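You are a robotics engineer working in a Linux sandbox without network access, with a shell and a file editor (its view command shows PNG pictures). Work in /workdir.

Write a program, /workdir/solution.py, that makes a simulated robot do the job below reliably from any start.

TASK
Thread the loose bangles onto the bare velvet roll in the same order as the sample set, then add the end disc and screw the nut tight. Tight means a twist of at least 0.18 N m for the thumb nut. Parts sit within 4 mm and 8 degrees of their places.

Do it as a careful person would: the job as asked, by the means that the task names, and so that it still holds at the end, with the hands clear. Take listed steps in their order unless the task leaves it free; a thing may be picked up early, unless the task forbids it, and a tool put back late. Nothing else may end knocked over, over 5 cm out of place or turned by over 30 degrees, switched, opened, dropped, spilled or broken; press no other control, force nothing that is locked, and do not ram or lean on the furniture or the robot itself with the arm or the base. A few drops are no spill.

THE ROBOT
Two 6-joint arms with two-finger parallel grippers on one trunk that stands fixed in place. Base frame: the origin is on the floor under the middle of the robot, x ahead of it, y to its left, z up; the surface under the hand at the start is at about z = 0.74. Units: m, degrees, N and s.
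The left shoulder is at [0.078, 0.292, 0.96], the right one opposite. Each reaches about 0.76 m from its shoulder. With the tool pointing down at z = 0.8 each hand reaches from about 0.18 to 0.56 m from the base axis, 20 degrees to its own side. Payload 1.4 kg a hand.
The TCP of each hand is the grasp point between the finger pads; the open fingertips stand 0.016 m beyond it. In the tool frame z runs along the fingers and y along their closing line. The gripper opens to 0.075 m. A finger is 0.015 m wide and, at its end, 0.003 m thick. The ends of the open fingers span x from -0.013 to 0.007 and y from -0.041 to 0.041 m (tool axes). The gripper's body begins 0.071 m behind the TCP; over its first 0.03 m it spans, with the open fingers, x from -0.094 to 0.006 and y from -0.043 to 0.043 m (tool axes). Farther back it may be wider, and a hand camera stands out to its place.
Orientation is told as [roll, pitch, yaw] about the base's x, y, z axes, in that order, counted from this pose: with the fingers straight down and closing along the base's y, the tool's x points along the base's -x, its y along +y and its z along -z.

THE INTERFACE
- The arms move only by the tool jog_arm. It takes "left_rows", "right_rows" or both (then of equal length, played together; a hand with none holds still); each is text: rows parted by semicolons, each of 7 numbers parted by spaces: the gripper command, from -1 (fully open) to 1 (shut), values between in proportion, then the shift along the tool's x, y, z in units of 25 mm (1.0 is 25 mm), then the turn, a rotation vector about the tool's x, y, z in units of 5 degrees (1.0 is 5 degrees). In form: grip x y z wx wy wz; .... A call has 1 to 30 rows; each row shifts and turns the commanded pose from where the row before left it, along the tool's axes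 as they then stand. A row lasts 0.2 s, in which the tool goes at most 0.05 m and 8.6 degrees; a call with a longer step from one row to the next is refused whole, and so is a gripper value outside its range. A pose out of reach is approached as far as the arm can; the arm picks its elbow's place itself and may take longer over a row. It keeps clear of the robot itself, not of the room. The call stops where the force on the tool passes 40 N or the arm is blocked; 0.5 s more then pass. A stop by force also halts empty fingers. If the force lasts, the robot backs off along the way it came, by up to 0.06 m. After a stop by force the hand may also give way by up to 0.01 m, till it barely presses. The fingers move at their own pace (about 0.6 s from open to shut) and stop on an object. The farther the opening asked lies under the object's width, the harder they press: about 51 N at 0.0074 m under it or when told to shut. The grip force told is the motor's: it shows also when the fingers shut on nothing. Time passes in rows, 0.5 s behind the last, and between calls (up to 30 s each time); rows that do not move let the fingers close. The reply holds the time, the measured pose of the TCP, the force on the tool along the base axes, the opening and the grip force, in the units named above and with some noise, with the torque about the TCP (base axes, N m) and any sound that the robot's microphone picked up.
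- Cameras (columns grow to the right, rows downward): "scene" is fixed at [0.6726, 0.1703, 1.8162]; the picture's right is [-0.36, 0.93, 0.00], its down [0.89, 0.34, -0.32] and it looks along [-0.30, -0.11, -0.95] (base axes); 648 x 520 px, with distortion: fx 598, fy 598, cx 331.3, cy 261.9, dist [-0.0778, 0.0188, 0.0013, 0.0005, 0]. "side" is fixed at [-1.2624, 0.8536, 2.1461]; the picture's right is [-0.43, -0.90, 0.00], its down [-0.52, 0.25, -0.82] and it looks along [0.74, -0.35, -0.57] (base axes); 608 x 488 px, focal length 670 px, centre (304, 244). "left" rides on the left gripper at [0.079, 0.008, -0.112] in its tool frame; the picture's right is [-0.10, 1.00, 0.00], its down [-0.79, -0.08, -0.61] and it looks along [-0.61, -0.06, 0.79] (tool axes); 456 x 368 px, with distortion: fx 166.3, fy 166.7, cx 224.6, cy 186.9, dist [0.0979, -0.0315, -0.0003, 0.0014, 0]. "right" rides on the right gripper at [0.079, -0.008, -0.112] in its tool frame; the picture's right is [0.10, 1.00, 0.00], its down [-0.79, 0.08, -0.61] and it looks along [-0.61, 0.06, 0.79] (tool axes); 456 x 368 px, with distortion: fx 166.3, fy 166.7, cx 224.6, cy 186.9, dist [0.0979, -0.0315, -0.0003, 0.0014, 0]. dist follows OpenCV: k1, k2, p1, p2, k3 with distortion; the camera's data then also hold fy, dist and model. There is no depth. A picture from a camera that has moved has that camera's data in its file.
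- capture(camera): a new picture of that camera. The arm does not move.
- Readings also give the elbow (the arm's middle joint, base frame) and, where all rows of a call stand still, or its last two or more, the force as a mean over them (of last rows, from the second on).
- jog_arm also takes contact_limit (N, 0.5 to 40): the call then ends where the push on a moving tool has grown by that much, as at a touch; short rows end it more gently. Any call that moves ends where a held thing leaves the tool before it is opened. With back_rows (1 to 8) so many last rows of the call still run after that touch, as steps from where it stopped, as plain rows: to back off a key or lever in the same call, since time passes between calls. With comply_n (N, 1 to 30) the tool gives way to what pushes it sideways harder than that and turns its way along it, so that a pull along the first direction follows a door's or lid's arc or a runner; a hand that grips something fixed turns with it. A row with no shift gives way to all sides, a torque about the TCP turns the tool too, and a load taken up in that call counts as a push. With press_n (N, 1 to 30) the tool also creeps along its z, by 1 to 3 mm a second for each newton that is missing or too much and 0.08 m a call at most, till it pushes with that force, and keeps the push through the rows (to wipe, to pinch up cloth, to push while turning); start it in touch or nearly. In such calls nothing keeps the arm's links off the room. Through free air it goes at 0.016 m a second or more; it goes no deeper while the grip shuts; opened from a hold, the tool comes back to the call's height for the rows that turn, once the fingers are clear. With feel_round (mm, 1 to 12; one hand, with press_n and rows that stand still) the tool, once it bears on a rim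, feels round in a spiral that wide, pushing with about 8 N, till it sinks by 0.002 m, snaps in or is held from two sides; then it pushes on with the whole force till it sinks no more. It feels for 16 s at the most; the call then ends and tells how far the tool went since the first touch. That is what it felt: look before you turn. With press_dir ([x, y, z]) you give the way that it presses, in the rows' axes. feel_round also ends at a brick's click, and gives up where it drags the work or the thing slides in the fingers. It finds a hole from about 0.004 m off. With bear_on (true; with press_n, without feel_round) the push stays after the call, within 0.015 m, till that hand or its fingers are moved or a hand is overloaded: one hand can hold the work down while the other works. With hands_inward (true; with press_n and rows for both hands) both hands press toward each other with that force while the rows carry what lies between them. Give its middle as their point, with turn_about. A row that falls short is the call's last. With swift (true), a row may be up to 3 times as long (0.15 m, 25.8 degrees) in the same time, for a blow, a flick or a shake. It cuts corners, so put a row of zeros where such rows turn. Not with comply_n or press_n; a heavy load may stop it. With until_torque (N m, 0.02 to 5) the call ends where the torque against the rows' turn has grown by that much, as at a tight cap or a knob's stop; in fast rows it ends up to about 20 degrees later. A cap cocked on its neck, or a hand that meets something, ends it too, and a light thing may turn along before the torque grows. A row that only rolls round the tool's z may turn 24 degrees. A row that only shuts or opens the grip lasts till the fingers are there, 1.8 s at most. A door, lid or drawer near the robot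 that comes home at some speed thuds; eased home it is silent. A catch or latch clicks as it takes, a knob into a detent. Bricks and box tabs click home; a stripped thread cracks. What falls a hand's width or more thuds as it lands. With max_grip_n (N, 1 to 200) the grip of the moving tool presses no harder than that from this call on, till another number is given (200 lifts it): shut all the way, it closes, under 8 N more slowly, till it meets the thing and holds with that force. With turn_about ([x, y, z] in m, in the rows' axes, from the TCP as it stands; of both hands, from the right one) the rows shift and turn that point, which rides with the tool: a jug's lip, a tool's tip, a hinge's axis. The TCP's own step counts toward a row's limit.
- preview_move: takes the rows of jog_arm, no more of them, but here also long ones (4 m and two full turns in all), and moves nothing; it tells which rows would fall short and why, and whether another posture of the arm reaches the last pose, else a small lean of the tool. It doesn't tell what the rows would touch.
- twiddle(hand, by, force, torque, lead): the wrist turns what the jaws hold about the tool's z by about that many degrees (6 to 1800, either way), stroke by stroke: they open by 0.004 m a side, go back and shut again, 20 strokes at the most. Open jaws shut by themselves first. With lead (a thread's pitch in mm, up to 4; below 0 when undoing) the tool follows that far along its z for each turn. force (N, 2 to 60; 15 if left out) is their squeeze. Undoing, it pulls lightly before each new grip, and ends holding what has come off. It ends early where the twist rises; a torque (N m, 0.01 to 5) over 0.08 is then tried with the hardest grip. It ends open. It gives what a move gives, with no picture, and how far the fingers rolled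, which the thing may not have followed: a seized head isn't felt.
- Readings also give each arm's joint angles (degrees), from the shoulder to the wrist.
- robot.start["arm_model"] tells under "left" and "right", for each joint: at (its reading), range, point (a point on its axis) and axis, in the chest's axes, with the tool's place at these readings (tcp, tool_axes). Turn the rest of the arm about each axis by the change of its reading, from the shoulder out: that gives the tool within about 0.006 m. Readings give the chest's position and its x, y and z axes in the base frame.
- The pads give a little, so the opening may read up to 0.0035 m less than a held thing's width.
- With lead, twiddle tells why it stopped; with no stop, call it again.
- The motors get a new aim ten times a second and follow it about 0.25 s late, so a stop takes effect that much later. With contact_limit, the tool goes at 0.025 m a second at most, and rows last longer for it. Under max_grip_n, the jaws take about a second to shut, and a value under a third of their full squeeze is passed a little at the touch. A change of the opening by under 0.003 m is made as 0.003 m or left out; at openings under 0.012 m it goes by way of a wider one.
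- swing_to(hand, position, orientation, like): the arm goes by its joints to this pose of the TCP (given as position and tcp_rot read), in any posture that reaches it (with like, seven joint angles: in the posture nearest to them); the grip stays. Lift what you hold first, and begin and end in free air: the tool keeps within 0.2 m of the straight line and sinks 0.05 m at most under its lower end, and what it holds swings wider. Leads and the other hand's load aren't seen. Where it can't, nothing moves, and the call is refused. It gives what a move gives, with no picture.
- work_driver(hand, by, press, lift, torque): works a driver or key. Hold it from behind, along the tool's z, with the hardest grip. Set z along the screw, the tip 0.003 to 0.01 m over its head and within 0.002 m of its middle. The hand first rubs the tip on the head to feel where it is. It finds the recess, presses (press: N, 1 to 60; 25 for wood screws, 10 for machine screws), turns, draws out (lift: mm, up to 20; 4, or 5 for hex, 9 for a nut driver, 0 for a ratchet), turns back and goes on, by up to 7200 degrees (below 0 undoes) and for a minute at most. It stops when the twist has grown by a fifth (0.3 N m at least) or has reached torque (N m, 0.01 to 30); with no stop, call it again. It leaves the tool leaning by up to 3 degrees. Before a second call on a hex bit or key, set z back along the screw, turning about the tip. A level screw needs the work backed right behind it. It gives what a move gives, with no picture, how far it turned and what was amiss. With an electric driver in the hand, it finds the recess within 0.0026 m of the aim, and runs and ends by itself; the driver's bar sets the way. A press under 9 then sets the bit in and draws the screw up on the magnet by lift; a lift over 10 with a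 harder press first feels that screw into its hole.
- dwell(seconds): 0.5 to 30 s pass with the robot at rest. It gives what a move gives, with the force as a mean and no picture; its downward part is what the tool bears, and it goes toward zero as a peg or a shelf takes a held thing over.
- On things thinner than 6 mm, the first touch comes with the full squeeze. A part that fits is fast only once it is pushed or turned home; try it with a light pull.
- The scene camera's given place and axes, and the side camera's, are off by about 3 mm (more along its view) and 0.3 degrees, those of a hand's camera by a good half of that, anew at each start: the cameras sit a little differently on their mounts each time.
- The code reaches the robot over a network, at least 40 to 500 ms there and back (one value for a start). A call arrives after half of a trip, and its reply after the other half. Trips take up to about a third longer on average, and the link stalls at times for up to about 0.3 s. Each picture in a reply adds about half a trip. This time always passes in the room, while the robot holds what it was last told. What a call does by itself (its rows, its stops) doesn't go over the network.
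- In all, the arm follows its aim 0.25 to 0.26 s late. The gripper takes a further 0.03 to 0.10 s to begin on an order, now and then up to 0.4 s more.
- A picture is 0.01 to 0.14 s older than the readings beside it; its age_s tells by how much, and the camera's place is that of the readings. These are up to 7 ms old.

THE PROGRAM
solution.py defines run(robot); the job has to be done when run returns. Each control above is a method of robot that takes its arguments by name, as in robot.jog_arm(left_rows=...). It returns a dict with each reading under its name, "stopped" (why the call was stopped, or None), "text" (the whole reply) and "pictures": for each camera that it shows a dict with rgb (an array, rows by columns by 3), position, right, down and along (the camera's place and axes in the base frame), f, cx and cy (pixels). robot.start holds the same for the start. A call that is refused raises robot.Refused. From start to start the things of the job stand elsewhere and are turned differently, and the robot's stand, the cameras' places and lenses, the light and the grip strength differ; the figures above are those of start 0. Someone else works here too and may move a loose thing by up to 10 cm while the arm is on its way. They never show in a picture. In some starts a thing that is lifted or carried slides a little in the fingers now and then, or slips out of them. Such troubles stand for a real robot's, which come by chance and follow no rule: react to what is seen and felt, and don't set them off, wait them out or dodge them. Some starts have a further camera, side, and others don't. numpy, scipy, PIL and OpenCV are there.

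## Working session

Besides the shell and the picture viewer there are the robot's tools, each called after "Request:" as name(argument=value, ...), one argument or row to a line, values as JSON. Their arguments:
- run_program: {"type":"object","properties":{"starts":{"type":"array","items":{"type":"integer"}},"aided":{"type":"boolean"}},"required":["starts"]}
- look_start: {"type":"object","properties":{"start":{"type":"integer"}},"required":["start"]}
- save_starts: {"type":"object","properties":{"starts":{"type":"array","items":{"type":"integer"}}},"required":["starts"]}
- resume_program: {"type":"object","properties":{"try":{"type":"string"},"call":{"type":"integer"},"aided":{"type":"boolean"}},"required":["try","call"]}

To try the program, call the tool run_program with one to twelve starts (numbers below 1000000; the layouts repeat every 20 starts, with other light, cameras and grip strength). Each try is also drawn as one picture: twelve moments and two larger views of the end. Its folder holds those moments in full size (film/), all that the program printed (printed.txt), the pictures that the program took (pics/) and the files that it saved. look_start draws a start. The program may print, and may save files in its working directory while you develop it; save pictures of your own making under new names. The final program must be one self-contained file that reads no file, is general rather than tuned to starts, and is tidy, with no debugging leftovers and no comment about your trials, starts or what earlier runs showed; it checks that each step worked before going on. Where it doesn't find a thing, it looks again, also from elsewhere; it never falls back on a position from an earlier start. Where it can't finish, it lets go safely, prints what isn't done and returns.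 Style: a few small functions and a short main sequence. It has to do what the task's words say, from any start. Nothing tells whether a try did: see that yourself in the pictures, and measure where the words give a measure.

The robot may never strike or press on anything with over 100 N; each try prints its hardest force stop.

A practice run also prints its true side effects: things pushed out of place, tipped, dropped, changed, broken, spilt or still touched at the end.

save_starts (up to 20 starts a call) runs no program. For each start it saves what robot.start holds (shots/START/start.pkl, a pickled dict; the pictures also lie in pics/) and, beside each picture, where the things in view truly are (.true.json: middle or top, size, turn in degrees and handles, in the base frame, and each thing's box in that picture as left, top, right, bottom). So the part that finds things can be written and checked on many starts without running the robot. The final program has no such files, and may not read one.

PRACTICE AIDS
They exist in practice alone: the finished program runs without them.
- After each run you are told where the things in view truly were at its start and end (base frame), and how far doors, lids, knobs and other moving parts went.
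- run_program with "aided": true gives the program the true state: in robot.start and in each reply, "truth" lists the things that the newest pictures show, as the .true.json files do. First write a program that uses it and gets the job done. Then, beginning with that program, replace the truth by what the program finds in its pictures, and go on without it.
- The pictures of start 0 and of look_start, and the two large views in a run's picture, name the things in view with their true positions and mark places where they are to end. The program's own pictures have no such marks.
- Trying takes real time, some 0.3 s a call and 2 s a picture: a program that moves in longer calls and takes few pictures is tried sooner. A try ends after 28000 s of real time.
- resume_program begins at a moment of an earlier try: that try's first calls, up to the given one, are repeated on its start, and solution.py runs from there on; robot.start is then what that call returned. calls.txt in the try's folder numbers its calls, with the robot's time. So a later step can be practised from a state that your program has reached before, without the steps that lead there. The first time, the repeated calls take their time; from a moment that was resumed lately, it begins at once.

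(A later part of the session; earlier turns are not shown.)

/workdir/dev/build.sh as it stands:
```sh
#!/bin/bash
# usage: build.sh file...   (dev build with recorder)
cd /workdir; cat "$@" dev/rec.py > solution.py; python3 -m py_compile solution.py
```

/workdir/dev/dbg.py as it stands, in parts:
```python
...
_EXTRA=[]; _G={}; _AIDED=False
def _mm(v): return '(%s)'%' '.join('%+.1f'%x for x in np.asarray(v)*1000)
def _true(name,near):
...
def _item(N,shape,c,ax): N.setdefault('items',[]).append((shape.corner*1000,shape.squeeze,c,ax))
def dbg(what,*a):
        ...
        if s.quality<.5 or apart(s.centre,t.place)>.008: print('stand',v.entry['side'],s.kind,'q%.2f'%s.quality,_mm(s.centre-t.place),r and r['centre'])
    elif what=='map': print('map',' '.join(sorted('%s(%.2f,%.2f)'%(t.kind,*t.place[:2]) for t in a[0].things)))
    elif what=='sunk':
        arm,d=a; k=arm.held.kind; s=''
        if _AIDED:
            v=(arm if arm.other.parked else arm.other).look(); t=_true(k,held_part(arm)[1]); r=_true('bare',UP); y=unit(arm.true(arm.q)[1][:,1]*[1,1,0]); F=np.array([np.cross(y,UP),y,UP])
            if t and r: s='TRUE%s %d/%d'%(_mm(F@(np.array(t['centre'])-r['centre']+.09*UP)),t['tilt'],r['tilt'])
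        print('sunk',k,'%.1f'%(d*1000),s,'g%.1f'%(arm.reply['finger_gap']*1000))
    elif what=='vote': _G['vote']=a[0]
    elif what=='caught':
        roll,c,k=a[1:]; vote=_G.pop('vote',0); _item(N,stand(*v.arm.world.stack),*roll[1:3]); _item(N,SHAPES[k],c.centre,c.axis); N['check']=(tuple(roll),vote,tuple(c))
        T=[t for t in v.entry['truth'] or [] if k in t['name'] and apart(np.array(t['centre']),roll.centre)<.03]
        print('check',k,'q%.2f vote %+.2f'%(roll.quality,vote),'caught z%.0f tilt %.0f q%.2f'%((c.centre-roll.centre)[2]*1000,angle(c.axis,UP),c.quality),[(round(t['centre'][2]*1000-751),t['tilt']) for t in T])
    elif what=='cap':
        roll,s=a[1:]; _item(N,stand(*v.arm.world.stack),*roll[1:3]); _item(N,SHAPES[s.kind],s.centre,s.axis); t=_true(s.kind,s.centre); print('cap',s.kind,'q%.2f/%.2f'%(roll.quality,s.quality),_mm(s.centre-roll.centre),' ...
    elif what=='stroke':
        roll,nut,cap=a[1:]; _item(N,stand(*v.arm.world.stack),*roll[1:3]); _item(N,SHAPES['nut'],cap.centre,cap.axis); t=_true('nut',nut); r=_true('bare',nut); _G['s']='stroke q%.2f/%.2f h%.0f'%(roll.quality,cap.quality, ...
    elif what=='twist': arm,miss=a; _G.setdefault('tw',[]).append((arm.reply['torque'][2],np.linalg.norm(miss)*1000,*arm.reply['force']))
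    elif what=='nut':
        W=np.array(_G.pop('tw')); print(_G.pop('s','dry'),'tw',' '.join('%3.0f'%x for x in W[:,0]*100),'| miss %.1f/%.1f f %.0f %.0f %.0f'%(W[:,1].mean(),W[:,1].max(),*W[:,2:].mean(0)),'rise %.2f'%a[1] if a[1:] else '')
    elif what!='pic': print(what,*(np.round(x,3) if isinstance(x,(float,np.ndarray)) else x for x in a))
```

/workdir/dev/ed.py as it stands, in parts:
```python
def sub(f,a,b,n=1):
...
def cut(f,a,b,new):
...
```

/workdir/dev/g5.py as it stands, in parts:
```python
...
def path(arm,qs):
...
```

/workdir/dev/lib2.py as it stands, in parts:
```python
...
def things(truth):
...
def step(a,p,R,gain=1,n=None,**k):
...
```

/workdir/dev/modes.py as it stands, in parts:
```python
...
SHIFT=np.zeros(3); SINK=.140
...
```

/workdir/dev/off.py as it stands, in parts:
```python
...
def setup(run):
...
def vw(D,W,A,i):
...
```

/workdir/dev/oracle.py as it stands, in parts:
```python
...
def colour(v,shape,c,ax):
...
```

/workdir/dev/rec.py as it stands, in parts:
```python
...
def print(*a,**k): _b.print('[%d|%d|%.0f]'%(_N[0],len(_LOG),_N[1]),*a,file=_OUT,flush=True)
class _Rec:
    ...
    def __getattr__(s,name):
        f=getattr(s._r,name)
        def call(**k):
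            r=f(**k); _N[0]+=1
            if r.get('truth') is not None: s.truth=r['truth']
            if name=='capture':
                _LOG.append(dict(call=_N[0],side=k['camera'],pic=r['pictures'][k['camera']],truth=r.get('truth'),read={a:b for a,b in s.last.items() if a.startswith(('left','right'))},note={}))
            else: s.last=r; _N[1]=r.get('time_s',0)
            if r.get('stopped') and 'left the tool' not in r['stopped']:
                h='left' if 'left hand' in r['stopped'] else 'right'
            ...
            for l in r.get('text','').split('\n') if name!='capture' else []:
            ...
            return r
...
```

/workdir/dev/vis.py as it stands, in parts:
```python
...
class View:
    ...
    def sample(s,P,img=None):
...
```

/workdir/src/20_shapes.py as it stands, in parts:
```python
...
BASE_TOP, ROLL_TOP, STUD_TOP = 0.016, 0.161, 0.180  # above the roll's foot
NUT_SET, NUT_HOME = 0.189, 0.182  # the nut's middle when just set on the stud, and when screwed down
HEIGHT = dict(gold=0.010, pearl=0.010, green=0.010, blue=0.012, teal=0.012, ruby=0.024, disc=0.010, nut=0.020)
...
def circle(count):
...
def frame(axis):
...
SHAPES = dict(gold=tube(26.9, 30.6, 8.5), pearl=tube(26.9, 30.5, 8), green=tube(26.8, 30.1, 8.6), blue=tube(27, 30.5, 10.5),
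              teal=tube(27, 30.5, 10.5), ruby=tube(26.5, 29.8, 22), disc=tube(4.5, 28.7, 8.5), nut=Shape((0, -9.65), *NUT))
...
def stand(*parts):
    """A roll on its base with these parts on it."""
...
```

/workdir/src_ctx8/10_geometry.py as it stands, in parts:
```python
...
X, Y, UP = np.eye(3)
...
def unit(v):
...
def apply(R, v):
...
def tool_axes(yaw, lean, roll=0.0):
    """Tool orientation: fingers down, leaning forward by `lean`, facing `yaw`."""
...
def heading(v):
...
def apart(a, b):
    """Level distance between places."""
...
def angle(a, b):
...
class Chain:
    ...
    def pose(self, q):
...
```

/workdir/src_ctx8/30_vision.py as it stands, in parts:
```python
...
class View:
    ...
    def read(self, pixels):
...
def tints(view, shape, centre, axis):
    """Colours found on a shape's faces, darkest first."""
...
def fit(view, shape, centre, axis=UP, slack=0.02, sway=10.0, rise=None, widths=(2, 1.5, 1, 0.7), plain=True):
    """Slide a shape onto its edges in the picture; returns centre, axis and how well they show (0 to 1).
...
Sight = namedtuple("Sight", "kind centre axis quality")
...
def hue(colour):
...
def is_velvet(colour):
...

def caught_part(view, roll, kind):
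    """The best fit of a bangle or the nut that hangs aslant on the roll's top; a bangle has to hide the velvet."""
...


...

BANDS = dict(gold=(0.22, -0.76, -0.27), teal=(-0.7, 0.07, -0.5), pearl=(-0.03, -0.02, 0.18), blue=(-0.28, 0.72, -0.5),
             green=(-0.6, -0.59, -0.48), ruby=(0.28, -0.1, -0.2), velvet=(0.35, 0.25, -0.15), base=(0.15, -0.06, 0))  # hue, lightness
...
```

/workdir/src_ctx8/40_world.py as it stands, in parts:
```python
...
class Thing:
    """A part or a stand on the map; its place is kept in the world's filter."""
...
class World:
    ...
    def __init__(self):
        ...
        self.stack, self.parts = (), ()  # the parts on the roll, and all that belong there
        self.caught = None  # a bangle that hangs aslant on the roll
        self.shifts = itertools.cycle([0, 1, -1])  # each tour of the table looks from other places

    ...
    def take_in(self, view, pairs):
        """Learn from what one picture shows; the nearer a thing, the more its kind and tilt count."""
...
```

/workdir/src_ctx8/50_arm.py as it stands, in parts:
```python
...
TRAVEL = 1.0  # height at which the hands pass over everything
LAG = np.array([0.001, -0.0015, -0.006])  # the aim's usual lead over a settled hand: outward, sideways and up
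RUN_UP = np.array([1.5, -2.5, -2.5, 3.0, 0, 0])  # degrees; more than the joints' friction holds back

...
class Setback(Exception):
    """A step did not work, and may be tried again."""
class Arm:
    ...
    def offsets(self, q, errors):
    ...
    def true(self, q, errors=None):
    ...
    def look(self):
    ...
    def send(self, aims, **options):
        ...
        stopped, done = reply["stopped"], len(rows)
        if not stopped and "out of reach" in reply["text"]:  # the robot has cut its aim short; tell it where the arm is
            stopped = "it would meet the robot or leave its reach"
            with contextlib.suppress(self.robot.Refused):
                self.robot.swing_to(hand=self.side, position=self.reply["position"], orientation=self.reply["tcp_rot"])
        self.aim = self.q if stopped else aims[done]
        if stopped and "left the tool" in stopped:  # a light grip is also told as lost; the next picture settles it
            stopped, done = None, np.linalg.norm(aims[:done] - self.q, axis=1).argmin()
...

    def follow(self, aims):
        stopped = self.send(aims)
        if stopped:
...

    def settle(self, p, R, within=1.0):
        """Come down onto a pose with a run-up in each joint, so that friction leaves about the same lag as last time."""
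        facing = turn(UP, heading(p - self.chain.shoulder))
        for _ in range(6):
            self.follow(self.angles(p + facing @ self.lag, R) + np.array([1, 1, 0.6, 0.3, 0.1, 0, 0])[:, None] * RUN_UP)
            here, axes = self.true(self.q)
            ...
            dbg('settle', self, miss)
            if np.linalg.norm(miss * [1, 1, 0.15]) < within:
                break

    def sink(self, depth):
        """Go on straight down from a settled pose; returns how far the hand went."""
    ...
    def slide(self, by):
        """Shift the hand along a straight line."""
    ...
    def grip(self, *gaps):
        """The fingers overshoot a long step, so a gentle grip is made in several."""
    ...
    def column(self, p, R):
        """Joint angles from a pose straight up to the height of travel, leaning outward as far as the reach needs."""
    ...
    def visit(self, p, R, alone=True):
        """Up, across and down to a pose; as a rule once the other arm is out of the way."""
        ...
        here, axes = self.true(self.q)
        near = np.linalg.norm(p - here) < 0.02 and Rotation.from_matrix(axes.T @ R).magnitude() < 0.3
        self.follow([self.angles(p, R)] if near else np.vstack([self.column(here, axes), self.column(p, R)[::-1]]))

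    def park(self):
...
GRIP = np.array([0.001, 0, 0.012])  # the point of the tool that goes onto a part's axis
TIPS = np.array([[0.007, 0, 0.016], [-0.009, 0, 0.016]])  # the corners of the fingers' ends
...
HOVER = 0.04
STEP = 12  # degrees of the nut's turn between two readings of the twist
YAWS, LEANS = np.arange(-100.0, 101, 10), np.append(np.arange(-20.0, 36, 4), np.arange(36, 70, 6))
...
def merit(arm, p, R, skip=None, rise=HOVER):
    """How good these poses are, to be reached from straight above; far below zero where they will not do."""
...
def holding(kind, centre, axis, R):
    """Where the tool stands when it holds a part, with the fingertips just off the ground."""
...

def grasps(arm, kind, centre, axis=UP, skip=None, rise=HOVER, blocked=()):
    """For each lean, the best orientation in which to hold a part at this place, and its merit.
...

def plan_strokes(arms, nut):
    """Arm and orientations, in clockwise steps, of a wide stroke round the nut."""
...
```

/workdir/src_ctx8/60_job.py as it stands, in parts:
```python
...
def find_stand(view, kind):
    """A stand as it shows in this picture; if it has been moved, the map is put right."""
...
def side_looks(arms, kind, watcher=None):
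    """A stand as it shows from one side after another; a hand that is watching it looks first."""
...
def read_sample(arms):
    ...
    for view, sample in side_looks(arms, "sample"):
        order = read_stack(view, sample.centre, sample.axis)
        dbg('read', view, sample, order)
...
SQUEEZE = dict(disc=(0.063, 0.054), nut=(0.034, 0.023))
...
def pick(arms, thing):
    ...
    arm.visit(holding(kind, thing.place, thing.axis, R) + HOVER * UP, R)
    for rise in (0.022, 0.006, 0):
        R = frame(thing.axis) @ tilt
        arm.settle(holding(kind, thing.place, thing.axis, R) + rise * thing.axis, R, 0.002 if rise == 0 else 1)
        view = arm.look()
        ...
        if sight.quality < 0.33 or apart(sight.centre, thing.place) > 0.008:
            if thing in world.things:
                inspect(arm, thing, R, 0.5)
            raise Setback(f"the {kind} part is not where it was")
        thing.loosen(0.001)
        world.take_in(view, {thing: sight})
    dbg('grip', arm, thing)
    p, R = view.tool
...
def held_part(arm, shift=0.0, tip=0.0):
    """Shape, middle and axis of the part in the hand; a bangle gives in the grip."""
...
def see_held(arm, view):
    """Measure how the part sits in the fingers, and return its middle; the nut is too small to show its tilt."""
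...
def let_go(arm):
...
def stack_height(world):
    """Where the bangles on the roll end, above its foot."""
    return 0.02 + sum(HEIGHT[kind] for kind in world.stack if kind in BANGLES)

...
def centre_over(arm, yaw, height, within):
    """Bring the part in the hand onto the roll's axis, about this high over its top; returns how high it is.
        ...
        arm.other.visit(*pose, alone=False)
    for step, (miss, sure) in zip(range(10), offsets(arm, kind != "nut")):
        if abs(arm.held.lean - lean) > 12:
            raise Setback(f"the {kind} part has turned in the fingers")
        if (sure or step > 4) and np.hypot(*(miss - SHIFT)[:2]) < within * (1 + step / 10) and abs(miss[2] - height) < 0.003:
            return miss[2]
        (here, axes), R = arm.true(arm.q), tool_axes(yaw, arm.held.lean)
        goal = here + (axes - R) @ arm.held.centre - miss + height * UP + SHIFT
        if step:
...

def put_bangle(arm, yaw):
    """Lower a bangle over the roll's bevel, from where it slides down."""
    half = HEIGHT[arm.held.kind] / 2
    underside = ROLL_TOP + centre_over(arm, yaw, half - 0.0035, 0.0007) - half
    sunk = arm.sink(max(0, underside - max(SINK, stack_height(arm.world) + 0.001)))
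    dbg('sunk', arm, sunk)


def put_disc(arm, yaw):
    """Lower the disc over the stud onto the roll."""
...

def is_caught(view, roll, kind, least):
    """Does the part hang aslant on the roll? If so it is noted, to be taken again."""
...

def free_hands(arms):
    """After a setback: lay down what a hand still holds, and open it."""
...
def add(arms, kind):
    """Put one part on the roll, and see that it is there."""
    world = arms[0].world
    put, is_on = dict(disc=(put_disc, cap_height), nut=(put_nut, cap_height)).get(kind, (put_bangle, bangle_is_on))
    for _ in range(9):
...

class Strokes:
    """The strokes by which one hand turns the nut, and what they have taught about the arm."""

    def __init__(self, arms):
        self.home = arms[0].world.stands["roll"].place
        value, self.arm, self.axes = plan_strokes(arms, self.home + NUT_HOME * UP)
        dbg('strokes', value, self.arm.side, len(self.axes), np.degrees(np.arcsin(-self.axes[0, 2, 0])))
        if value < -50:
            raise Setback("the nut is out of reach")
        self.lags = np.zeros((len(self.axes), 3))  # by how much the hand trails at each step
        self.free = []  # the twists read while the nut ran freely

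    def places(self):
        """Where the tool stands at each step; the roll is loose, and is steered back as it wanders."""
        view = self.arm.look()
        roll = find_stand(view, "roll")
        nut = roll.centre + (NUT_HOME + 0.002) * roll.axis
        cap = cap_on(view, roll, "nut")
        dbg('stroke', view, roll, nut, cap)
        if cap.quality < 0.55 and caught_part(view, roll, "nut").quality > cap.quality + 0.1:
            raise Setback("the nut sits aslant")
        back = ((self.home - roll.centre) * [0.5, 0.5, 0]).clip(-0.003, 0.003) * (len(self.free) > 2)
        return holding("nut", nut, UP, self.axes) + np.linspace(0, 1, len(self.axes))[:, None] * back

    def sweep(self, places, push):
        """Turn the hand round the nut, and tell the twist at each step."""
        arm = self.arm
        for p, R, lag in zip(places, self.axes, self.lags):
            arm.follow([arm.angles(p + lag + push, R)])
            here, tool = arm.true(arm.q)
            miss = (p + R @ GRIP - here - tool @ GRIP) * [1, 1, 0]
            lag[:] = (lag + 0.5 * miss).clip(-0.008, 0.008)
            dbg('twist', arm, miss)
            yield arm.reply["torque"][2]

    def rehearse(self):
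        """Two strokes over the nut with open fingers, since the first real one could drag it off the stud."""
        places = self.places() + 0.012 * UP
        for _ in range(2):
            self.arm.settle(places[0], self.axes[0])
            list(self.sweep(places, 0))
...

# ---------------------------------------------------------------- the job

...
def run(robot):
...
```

```bash
cd /workdir; cat dev/ed.py; python3 - <<'E'
exec(open('dev/ed.py').read())
# ---- vision
cut(V,"def caught_part(view, roll, kind):","BANDS = dict(",'''def rests(kind):
    """The ways in which a part may rest on the roll's top: tilt, height, and the offset toward which it leans."""
    ways = dict(disc=[(0, 0.167, 0)], nut=[(0, NUT_HOME, 0), (0, NUT_SET, 0), (26, 0.187, 0.009)]).get(kind) or [
        (tilt, height + HEIGHT[kind] * 0.4, off) for tilt, height, off in ((17, 0.142, 0.001), (32, 0.143, 0.004), (43, 0.146, 0.009))]
    return [(tilt, height, off, way) for tilt, height, off in ways for way in circle(12 if tilt else 1)]


def on_top(looks, kind):
    """The part on the roll's top, as it best fits all these looks at the roll; a bangle counts only if it hangs aslant."""
    sights = []
    for tilt, height, off, way in rests(kind):
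        qualities = []
        for view, roll in looks:
            view.screens = [(stand(), roll.centre, roll.axis)] * (kind in BANGLES)
            guess = roll.centre + height * roll.axis + off * way, turn(np.cross(roll.axis, way), tilt) @ roll.axis
            centre, axis, quality = fit(view, SHAPES[kind], *guess, slack=0.002 if tilt else 0.001, sway=6 if kind in BANGLES else 2,
                                        rise=0.002 if tilt else 0.004, widths=(2, 1.2, 0.7))
            if kind in BANGLES:
                quality *= (angle(axis, roll.axis) > 9) * (1 - is_velvet(tints(view, SHAPES[kind], centre, axis)).mean())
            qualities.append(quality)
        sights.append(Sight(kind, centre, axis, np.mean(qualities)))
    return max(sights, key=lambda sight: sight.quality)


''')
s=open(V).read(); s=s[:s.index("BANDS = dict(")]+'''BANDS = dict(gold=(0.17, -0.63, -0.22), teal=(-0.7, 0.07, -0.5), pearl=(-0.07, 0.02, 0.25), blue=(-0.28, 0.72, -0.5),
             green=(-0.6, -0.59, -0.48), ruby=(0.21, -0.11, -0.17), velvet=(0.31, 0.19, -0.2), base=(0.13, -0.05, -0.07))


def band_costs(view, sight):
    """For each millimetre up a stand's front, how far its hue and lightness are from each kind's; summed from the bottom."""
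    foot, axis = sight.centre, sight.axis
    ways = apply(turn(UP, heading(view.eye - foot) + np.linspace(-40, 40, 31)), X)
    colours = view.colours(foot + np.arange(0.0105, 0.159, 0.001)[:, None, None] * axis + 0.03 * ways).mean(1)
    wood = view.colours(foot + BASE_TOP * axis + 0.041 * ways).mean()
    rows = np.column_stack([hue(colours), 0.6 * (colours.mean(1) - wood)])
    return {kind: np.append(0, np.linalg.norm(rows - band, axis=1).clip(0, 0.7).cumsum()) for kind, band in BANDS.items()}


def read_stack(view, sight):
    """The bangles on a stand, bottom first: the run of known heights that best explains its bands of colour."""
    cost = band_costs(view, sight)
    best, top = {row: (cost["base"][row], ()) for row in range(14)}, len(cost["base"]) - 1
    for row in range(top):
        for kind in BANGLES if row in best else ():
            for end in round(HEIGHT[kind] * 1000) + row + np.arange(-1, 3):
                if end <= top:
                    option = best[row][0] + cost[kind][end] - cost[kind][row] + 0.5, best[row][1] + (kind,)
                    best[end] = min(best.get(end, option), option)
    return min((value + cost["velvet"][-1] - cost["velvet"][row], kinds) for row, (value, kinds) in best.items())[1]


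def stack_gain(view, roll, stack, kind):
    """How much better one more bangle on the stack explains the roll's bands of colour; below zero if it is not there."""
    cost = band_costs(view, roll)

    def misfit(kinds):
        ends = np.cumsum([0] + [round(HEIGHT[name] * 1000) for name in kinds] + [200])[:, None] + np.arange(8, 19)
        ends = ends.clip(0, len(cost["base"]) - 1)
        spans = zip([*kinds, "velvet"], ends, ends[1:])
        return (cost["base"][ends[0]] + sum(cost[name][end] - cost[name][start] for name, start, end in spans)).min()

    return (misfit(stack) - misfit(stack + (kind,))) / (HEIGHT[kind] * 1000)
'''
open(V,'w').write(s)
sub(W,"        self.caught = None  # a bangle that hangs aslant on the roll","        self.caught = None  # a part that hangs aslant on the roll")
# ---- arm
sub(A,'''            with contextlib.suppress(self.robot.Refused):
                self.robot.swing_to(hand=self.side, position=self.reply["position"], orientation=self.reply["tcp_rot"])
        self.aim = self.q if stopped else aims[done]
''','''            self.renew(self.q)
        self.aim = self.q if stopped else aims[done]
''')
sub(A,"the robot has cut its aim short; tell it where the arm is","the robot has cut its aim short")
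sub(A,'''    def follow(self, aims):''','''    def renew(self, aim):
        """Tell the robot the aim outright, in free air; rows are only steps, and a stop may have shifted them."""
        p, R = self.chain.pose(aim)
        angles = Rotation.from_matrix(R @ tool_axes(0, 0)).as_euler("xyz", degrees=True)
        with contextlib.suppress(self.robot.Refused):
            self.read(self.robot.swing_to(hand=self.side, position=p.tolist(), orientation=angles.tolist(), like=self.reply["joint angles"]))

    def follow(self, aims):''')
sub(A,'''    def settle(self, p, R, within=1.0):
        """Come down onto a pose with a run-up in each joint, so that friction leaves about the same lag as last time."""''','''    def settle(self, p, R, within=1.0, level=0.15):
        """Come down onto a pose with a run-up in each joint, so that friction leaves about the same lag as last time.

        It is done again till the hand is `within` so far of it; a miss in height counts by the share `level`.
        """''')
sub(A,"np.array([1, 1, 0.6, 0.3, 0.1, 0, 0])[:, None] * RUN_UP)","RUN_UP)")
sub(A,"np.linalg.norm(miss * [1, 1, 0.15])","np.linalg.norm(miss * [1, 1, level])")
sub(A,"RUN_UP = np.array([1.5, -2.5, -2.5, 3.0, 0, 0])  # degrees; more than the joints' friction holds back",
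"RUN_UP = np.array([1.5, -2.5, -2.5, 3.0, 0, 0]) * np.array([1, 1, 0.6, 0.3, 0.1, 0, 0])[:, None] ** [1.5, 1, 1, 1, 1, 1]  # degrees, by rows")
sub(A,'''        near = np.linalg.norm(p - here) < 0.02 and Rotation.from_matrix(axes.T @ R).magnitude() < 0.3
        self.follow([self.angles(p, R)] if near else np.vstack([self.column(here, axes), self.column(p, R)[::-1]]))
''','''        if np.linalg.norm(p - here) < 0.02 and Rotation.from_matrix(axes.T @ R).magnitude() < 0.3:
            return self.follow([self.angles(p, R)])
        down = self.column(p, R)[::-1]
        self.follow(np.vstack([self.column(here, axes)[6 * (here[2] > TRAVEL - 0.015):], down[0]]))
        self.renew(self.aim)
        if p[2] < TRAVEL:
            self.follow(down[1:])
''')
sub(A,'''def plan_strokes(arms, nut):''','''def plan_nudge(arms, top, way):
    """Merit, arm and orientation for standing the fingertips on the roll's top, to open along about this way."""
    options = []
    for arm in arms:
        R = tool_axes(heading(top - arm.chain.shoulder) + YAWS, LEANS[abs(LEANS - 20) <= 12][:, None]).reshape(-1, 3, 3)
        value = merit(arm, standing(top - 0.012 * UP, R), R, arm.world.stands["roll"]) + 10 * abs(R[..., 1] @ way) - 3 * R[:, 2, 2].clip(-0.96)
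        options.append((value.max(), arm, R[value.argmax()]))
    return max(options, key=lambda option: option[0])


def plan_strokes(arms, nut):''')
sub(A,"+ 10 * abs(R[..., 1] @ way) - 3 * R[:, 2, 2].clip(-0.96)","+ 10 * abs(R[..., 1] @ way) - 3 * R[:, 2, 2]")
sub(A,'''def grasps(arm, kind,''','''def standing(point, R):
    """Where the tool stands when its fingertips are just down to a point's height, on both sides of it."""
    return point - apply(R, [0.003, 0, 0.016]) * [1, 1, 0] - (R[..., 2, :] @ TIPS.T).min(-1)[..., None] * UP


def grasps(arm, kind,''')
# ---- job
sub(J,"order = read_stack(view, sample.centre, sample.axis)","order = read_stack(view, sample)")
sub(J,'''    for rise in (0.022, 0.006, 0):
        R = frame(thing.axis) @ tilt
        arm.settle(holding(kind, thing.place, thing.axis, R) + rise * thing.axis, R, 0.002 if rise == 0 else 1)''','''    for rise, within in ((HEIGHT[kind] + 0.012, 0.005), (0.006, 1), (0, 0.002)):
        R = frame(thing.axis) @ tilt
        arm.settle(holding(kind, thing.place, thing.axis, R) + rise * thing.axis, R, within)''')
sub(J,'''    if thing in world.things:
        world.things.remove(thing)
        world.vacated.append(thing.place)
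    arm.slide(HOVER * UP)
    see_held(arm, arm.look())
    return arm''','''    world.vacated += [thing.place] * (thing in world.things)
    arm.slide(HOVER * UP)
    see_held(arm, arm.look())
    world.things = [other for other in world.things if other is not thing]
    return arm''')
sub(J,"return 0.02 + sum(HEIGHT[kind]","return 0.022 + sum(HEIGHT[kind]")
cut(J,'''    for step, (miss, sure) in zip(range(10), offsets(arm, kind != "nut")):''',"        (here, axes), R = arm.true(arm.q), tool_axes(yaw, arm.held.lean)",'''    for step, (miss, sure) in zip(range(10), offsets(arm, kind != "nut")):
        if abs(arm.held.lean - lean) > 12:
            raise Setback(f"the {kind} part has turned in the fingers")
        misses = np.hypot(*(miss - SHIFT)[:2]) / within, abs(miss[2] - height) / 0.003, angle(held_part(arm)[2], UP) / 4
        if (sure or step > 4) and max(misses) < 1 + step / 10:
            return miss[2]
''')
cut(J,"def put_bangle(arm, yaw):","def put_disc(arm, yaw):",'''def put_bangle(arm, yaw):
    """Bring a bangle round the roll's bevel, from where it slides down; any touch would tip it in the fingers."""
    centre_over(arm, yaw, HEIGHT[arm.held.kind] / 2 - 0.0045, 0.0006)
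    dbg('sunk', arm, 0)


''')
cut(J,"def is_caught(view, roll, kind, least):","def free_hands(arms):",'''def note_caught(view, sight):
    """Note a part that hangs aslant on the roll, to be taken again."""
    world = view.arm.world
    world.caught = Thing(world, sight)
    world.take_in(view, {world.caught: sight})


def nudge_down(arms, bangle, swerve):
    """Stand the fingertips inside a bangle that hangs on the roll, and spread them down the bevel to push its high side off."""
    top = arms[0].world.stands["roll"].place + ROLL_TOP * UP
    way = turn(UP, swerve) @ unit(bangle.axis * [1, 1, 0])
    value, arm, R = plan_nudge(arms, top, way)
    dbg('nudge', value, arm.side, angle(R[:, 1], way), angle(R[:, 2], -UP), angle(bangle.axis, UP))
    if value < -50:
        raise Setback("the top of the roll is out of reach")
    arm.visit(standing(top + HOVER * UP, R), R)
    arm.grip(0.04)
    for rise in (0.025, 0.016):
        roll = find_stand(arm.look(), "roll")
        arm.settle(standing(roll.centre + (ROLL_TOP + rise) * roll.axis, R), R, 0.0012, 0.4)
    first = 0.026 if angle(bangle.axis, UP) < 29 else 0.014
    arm.grip(first)
    for arm.gap, depth in ((first, 0.019), (0.026, 0.001), (0.032, 0.001), (0.037, 0.002), (0.042, 0.003), (0.047, 0.004)):
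        arm.sink(depth)
        dbg('spread', arm, roll)
    arm.slide(HOVER * UP)
    let_go(arm)


def bangle_is_on(arms, kind, watcher):
    """Has the bangle come down onto the stack? If it hangs on the roll's top, it is helped down."""
    for swerve in (0, 20, -20, 0, None):
        for view, roll in itertools.islice(side_looks(arms, "roll", watcher), 3):
            gain, bangle = stack_gain(view, roll, arms[0].world.stack, kind), on_top([(view, roll)], kind)
            dbg('caught', view, roll, bangle, kind, gain)
            if bangle.quality > 0.53 + gain.clip(0) * (0.1 if swerve == 0 else 1):
                break
            if gain > 0.04:
                return True
        else:
            return False
        if swerve is None:
            return note_caught(view, bangle)
        watcher = None
        with contextlib.suppress(Setback):
            nudge_down(arms, bangle, swerve)
        free_hands(arms)


def disc_is_on(arms, kind, watcher):
    """Does the disc lie on the roll's top?"""
    for view, roll in itertools.islice(side_looks(arms, "roll", watcher), 3):
        disc = on_top([(view, roll)], kind)
        dbg('cap', view, roll, disc)
        if disc.quality > 0.45 and angle(disc.axis, roll.axis) < 8 and (disc.centre - roll.centre) @ roll.axis < 0.171:
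            return True


def nut_height(arms, *_):
    """The height at which the nut sits upright on the stud, seen from two sides; None if it does not."""
    nut = arms[0].world.stands["roll"].place + NUT_SET * UP
    _, arm, axes = plan_strokes(arms, nut)
    looks = []
    for R in axes[[-1, 0]]:
        arm.visit(holding("nut", nut, UP, R) + 0.025 * UP, R)
        view = arm.look()
        looks.append((view, find_stand(view, "roll")))
    roll, sight = looks[-1][1], on_top(looks, "nut")
    dbg('cap', view, roll, sight)
    if sight.quality > 0.5:
        return note_caught(view, sight) if angle(sight.axis, roll.axis) > 12 else (sight.centre - roll.centre) @ roll.axis


''')
sub(J,"dict(disc=(put_disc, cap_height), nut=(put_nut, cap_height))","dict(disc=(put_disc, disc_is_on), nut=(put_nut, nut_height))")
cut(J,"class Strokes:","# ---------------------------------------------------------------- the job",'''class Strokes:
    """The strokes by which one hand turns the nut, and what they have taught about the arm."""

    def __init__(self, arms):
        self.home = arms[0].world.stands["roll"].place
        value, self.arm, self.axes = plan_strokes(arms, self.home + NUT_HOME * UP)
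        dbg('strokes', value, self.arm.side, len(self.axes), np.degrees(np.arcsin(-self.axes[0, 2, 0])))
        if value < -50:
            raise Setback("the nut is out of reach")
        self.lags = np.zeros((len(self.axes), 3)) + self.arm.lag[2] * UP  # by how much the aim leads the hand at each step
        self.idle, self.free = [], []  # the forces read with an empty hand, and the twists while the nut ran freely

    def places(self):
        """Where the tool stands at each step."""
        view = self.arm.look()
        roll = find_stand(view, "roll")
        nut = roll.centre + (NUT_HOME + 0.002) * roll.axis
        dbg('stroke', view, roll, nut)
        return holding("nut", nut, UP, self.axes)

    def rehearse(self):
        """A stroke in the air over the nut, to learn how the hand trails its aim and what the joints' friction feels like."""
        arm, places, self.idle = self.arm, self.places() + 0.016 * UP, []
        arm.settle(places[0], self.axes[0])
        for p, R, lag in zip(places, self.axes, self.lags):
            arm.follow([arm.angles(p + lag, R)])
            here, tool = arm.true(arm.q)
            lag += 0.8 * (p + R @ GRIP - here - tool @ GRIP).clip(-0.008, 0.008)
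            self.idle.append(arm.reply["force"])
            dbg('twist', arm, p, R, 0)
        dbg('nut', arm)
        arm.follow(arm.angles(places, self.axes)[::-1])

    def turn(self):
        """One clockwise stroke; has the twist risen well above the free run's?

        The roll stands loose: it is pressed onto the board, and the hand learns to give way where it pushes sideways.
        """
        arm, places = self.arm, self.places()
        arm.settle(places[0], self.axes[0], 0.0015, 0.5)
        press = -0.11 * apart(places[0], arm.chain.shoulder) ** 2 * (UP + 0.2 * unit((places[0] - arm.chain.shoulder) * [1, 1, 0]))
        arm.grip(*SQUEEZE["nut"])
        if arm.reply["finger_gap"] < arm.gap + 0.0017:
            raise Setback("the nut is not between the fingers")
        twists, rises = [], [0]
        for i, (p, R, lag, idle) in enumerate(zip(places, self.axes, self.lags, self.idle)):
            arm.follow([arm.angles(p + lag + press, R)])
            lag[:2] += 0.0004 * np.subtract(arm.reply["force"], idle)[:2].clip(-3, 3)
            twists.append(arm.reply["torque"][2])
            rises.append(twists[i] - np.median([run[i] for run in self.free[-5:]]) if len(self.free) > 2 else 0)
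            dbg('twist', arm, p, R, idle)
            tight = rises[-1] > 0.26 or min(rises[-2:]) > 0.14
            if tight:
                break
        else:
            self.free.append(twists)
        dbg('nut', arm, max(rises))
        arm.follow([arm.angles(p + lag, R)])
        arm.grip(0.05)
        arm.follow(arm.angles(places + 0.004 * UP, self.axes)[i::-1])
        return tight

    def screw_down(self):
        arm = self.arm
        arm.visit(holding("nut", arm.world.stands["roll"].place + NUT_SET * UP, UP, self.axes[0]) + 0.025 * UP, self.axes[0])
        arm.grip(0.05)
        for _ in range(0 if self.idle else 3):
            self.rehearse()
        if not any(self.turn() for _ in range(10 * 360 // STEP // (len(self.axes) - 1))):
            raise Setback("the nut does not come tight")
        dbg('tight', self)
        let_go(arm)

    def turns(self):
        return len(self.free) * (len(self.axes) - 1) * STEP / 360


def tighten(arms):
    """Turn the nut till it is down on the disc and tight; if it comes off the stud, it is put on again."""
    world, strokes = arms[0].world, None
    for _ in range(5):
        try:
            if not strokes or apart(strokes.home, world.stands["roll"].place) > 0.025:
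                strokes = Strokes(arms)
            strokes.screw_down()
            tight = True
        except Setback as reason:
            print(f"{reason}; trying again")
            tight = free_hands(arms)
        height = nut_height(arms)
        if tight and (strokes.turns() > 4.5 or height and height < (NUT_HOME + NUT_SET) / 2):
            return
        if not height:
            world.stack, strokes = world.stack[:-1], None
            add(arms, "nut")
    raise Setback("the nut does not come tight")


''')
E
grep -n "velvet_share\|cap_on\|caught_part\|is_caught\|cap_height" src/*.py dev/dbg.py
```

```text
def sub(f,a,b,n=1):
    s=open(f).read(); assert s.count(a)>=1,(f,a); open(f,'w').write(s.replace(a,b) if n==0 else s.replace(a,b,n))
def cut(f,a,b,new):
    s=open(f).read(); i=s.index(a); j=s.index(b,i) if b else len(s); open(f,'w').write(s[:i]+new+s[j:])
G,S,V,W,A,J=['/workdir/src/'+n+'.py' for n in('10_geometry','20_shapes','30_vision','40_world','50_arm','60_job')]
src/30_vision.py:211:def velvet_share(view, roll, low, high):
src/30_vision.py:228:    velvet = velvet_share(view, sight, 0.07, 0.15)
```

```bash
cd /workdir; python3 - <<'E'
exec(open('dev/ed.py').read())
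sub(J,'''        height = nut_height(arms)
        if tight and (strokes.turns() > 4.5 or height and height < (NUT_HOME + NUT_SET) / 2):
            return
        if not height:
            world.stack, strokes = world.stack[:-1], None
            add(arms, "nut")
''','''        if tight and strokes.turns() > 4.5:
            return
        height = nut_height(arms)
        if not height:
            world.stack, strokes = world.stack[:-1], None
            add(arms, "nut")
        elif tight and height < (NUT_HOME + NUT_SET) / 2:
            return
''')
D='dev/dbg.py'
cut(D,"    elif what=='vote'","    elif what=='cap':",'''    elif what=='caught':
        roll,c,k,vote=a[1:]; _item(N,stand(*v.arm.world.stack),*roll[1:3]); _item(N,SHAPES[k],c.centre,c.axis); N['check']=(tuple(roll),vote,tuple(c))
        T=[t for t in v.entry['truth'] or [] if k in t['name'] and apart(np.array(t['centre']),roll.centre)<.03]
        print('check',k,'q%.2f gain %+.2f'%(roll.quality,vote),'caught z%.0f tilt %.0f q%.2f'%((c.centre-roll.centre)[2]*1000,angle(c.axis,UP),c.quality),[(round(t['centre'][2]*1000-751),t['tilt']) for t in T])
    elif what=='spread':
        arm,roll=a; p,R=arm.true(arm.q); tip=p+R@[.003,0,.016]-roll.centre-ROLL_TOP*roll.axis; y=unit(R[:,1]*[1,1,0]); s=''
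        if _AIDED and arm.gap in(.014,.026,.047):
            v=arm.look(); T=[t for t in v.entry['truth'] if 'bangle' in t['name'] and 'bare' not in t['name'] and 'sample' not in t['name'] and apart(np.array(t['centre']),roll.centre)<.03 and t['centre'][2]>.885]; s=''.join('T%d/%d'%(t['centre'][2]*1000-751,t['tilt']) for t in T)
        _G.setdefault('sp',[]).append('%.0f:%+.0f,%+.0f,%.0f%s'%(arm.reply['finger_gap']*1000,tip@np.cross(y,UP)*1000,tip@y*1000,(tip[2]+ROLL_TOP)*1000,s))
        if arm.gap==.047: r=_true('bare',roll.centre); print('spread',*_G.pop('sp'),r and (r['centre'][:2],r['tilt']))
''')
cut(D,"    elif what=='stroke':","    elif what!='pic'",'''    elif what=='stroke':
        roll,nut=a[1:]; _item(N,stand(*v.arm.world.stack),*roll[1:3]); t=_true('nut',nut); r=_true('bare',nut); _G['s']='stroke q%.2f'%roll.quality+(' z%.3f %4.0f roll %s %4.0f/%d'%(t['centre'][2],t['yaw'],r['centre'][:2],r['yaw'],r['tilt']) if t and r else '')
    elif what=='twist':
        arm,p,R,idle=a; here,tool=arm.true(arm.q); _G.setdefault('tw',[]).append((arm.reply['torque'][2],*((here+tool@GRIP-p-R@GRIP)*1000),*np.subtract(arm.reply['force'],idle)))
    elif what=='nut':
        W=np.array(_G.pop('tw')); _EXTRA.append(W); print(_G.pop('s','dry'),'tw',' '.join('%3.0f'%x for x in W[:,0]*100),'| off %+.1f %+.1f %+.1f max %.1f f %+.1f %+.1f %.0f max %.1f'%(*W[:,1:4].mean(0),np.hypot(*W[:,1:3].T).max(),*W[:,4:].mean(0),np.hypot(*W[:,4:6].T).max()),'rise %.2f'%a[1] if a[1:] else '')
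    elif what=='tight':
        s=a[0]; print('tight after %.1f turns'%s.turns())
        if _AIDED: s.places(); print(_G.pop('s'))
        if globals().get('SPIN'): free=s.free; s.free=[[9]*12]*5; s.turn(); s.free=free; s.places(); print(_G.pop('s'))
''')
R='dev/rec.py'
sub(R,"            r=f(**k); _N[0]+=1\n","""            r=f(**k); _N[0]+=1
            if name=='swing_to':
                h=k['hand']; d=np.subtract(r[h+'_position'],s.last[h+'_position'])*1000; w=np.subtract(r[h+'_tcp_rot'],s.last[h+'_tcp_rot'])
                if abs(d).max()>3 or abs(w).max()>2 or _N[0]<20: print('RENEW',h,d.round(0),w.round(1),'%.1f s'%(r['time_s']-_N[1]),r['stopped'])
            if r.get('stopped') and 'left the tool' in r['stopped']: print('LEFT',list(k)[0],r['stopped'][:200])
""")
sub(R,"        def call(**k):\n","""        def call(**k):
            try: return call2(**k)
            except s.Refused as e: print('REFUSED',name,str(e)[:200]); raise
        def call2(**k):
""")
E
cat > dev/modes.py <<'E'

# ======== DEV ONLY: test modes by start number ========
import os as _os
_START=int(_os.getcwd().split('start')[-1]) if 'start' in _os.getcwd() else 0
SHIFT=np.zeros(3)
_LIMIT=(1500,3000) if _START//100==3 else (2600,4500); SPIN=_START//100==3 and _START%2==0
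if _START//100==3: read_sample=lambda arms:()
if _START//100==6:
    _centre=centre_over; _rng=np.random.default_rng(_START); _done=set()
    def centre_over(arm,yaw,height,within):
        global SHIFT
        n=len(arm.world.stack); s=np.zeros(3)
        if arm.held.kind in BANGLES:
            if n not in _done: s=turn(UP,_rng.uniform(0,360))@X*[0,0,0,2.2,2.5,4][_rng.integers(6)]/1000
            _done.add(n); print('cond',arm.held.kind,n,_mm(s))
        SHIFT=turn(UP,yaw)@s
        return _centre(arm,yaw,height,within)
E
bash dev/build.sh src/*.py dev/dbg.py dev/modes.py; python3 -m pyflakes solution.py 2>/dev/null | head; python3 - <<'E'
import sys; sys.path.insert(0,'dev')
from off import *
ok=n=0
for f in sorted(glob.glob('runs/02[5-9]*/log.pkl'))+sorted(glob.glob('runs/014*/log.pkl'))[:0]:
    run=f.split('/')[-2]; D,W,A=setup(run)
    for i,e in enumerate(D['log']):
        if 'read' in e['note'] and e['note']['read'][0]=='sample':
            o=read_stack(vw(D,W,A,i),Sight(*e['note']['read'])); n+=1; good=' '.join(o)=='gold teal pearl blue green ruby green blue pearl teal gold'; ok+=good
            if not good: print(run,i,o)
print(ok,n)
R=tool_axes(30,20,5); print(Rotation.from_matrix(R@tool_axes(0,0)).as_euler('xyz',degrees=True))
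E
```

```text
16 16
[  5. -20.  30.]
```

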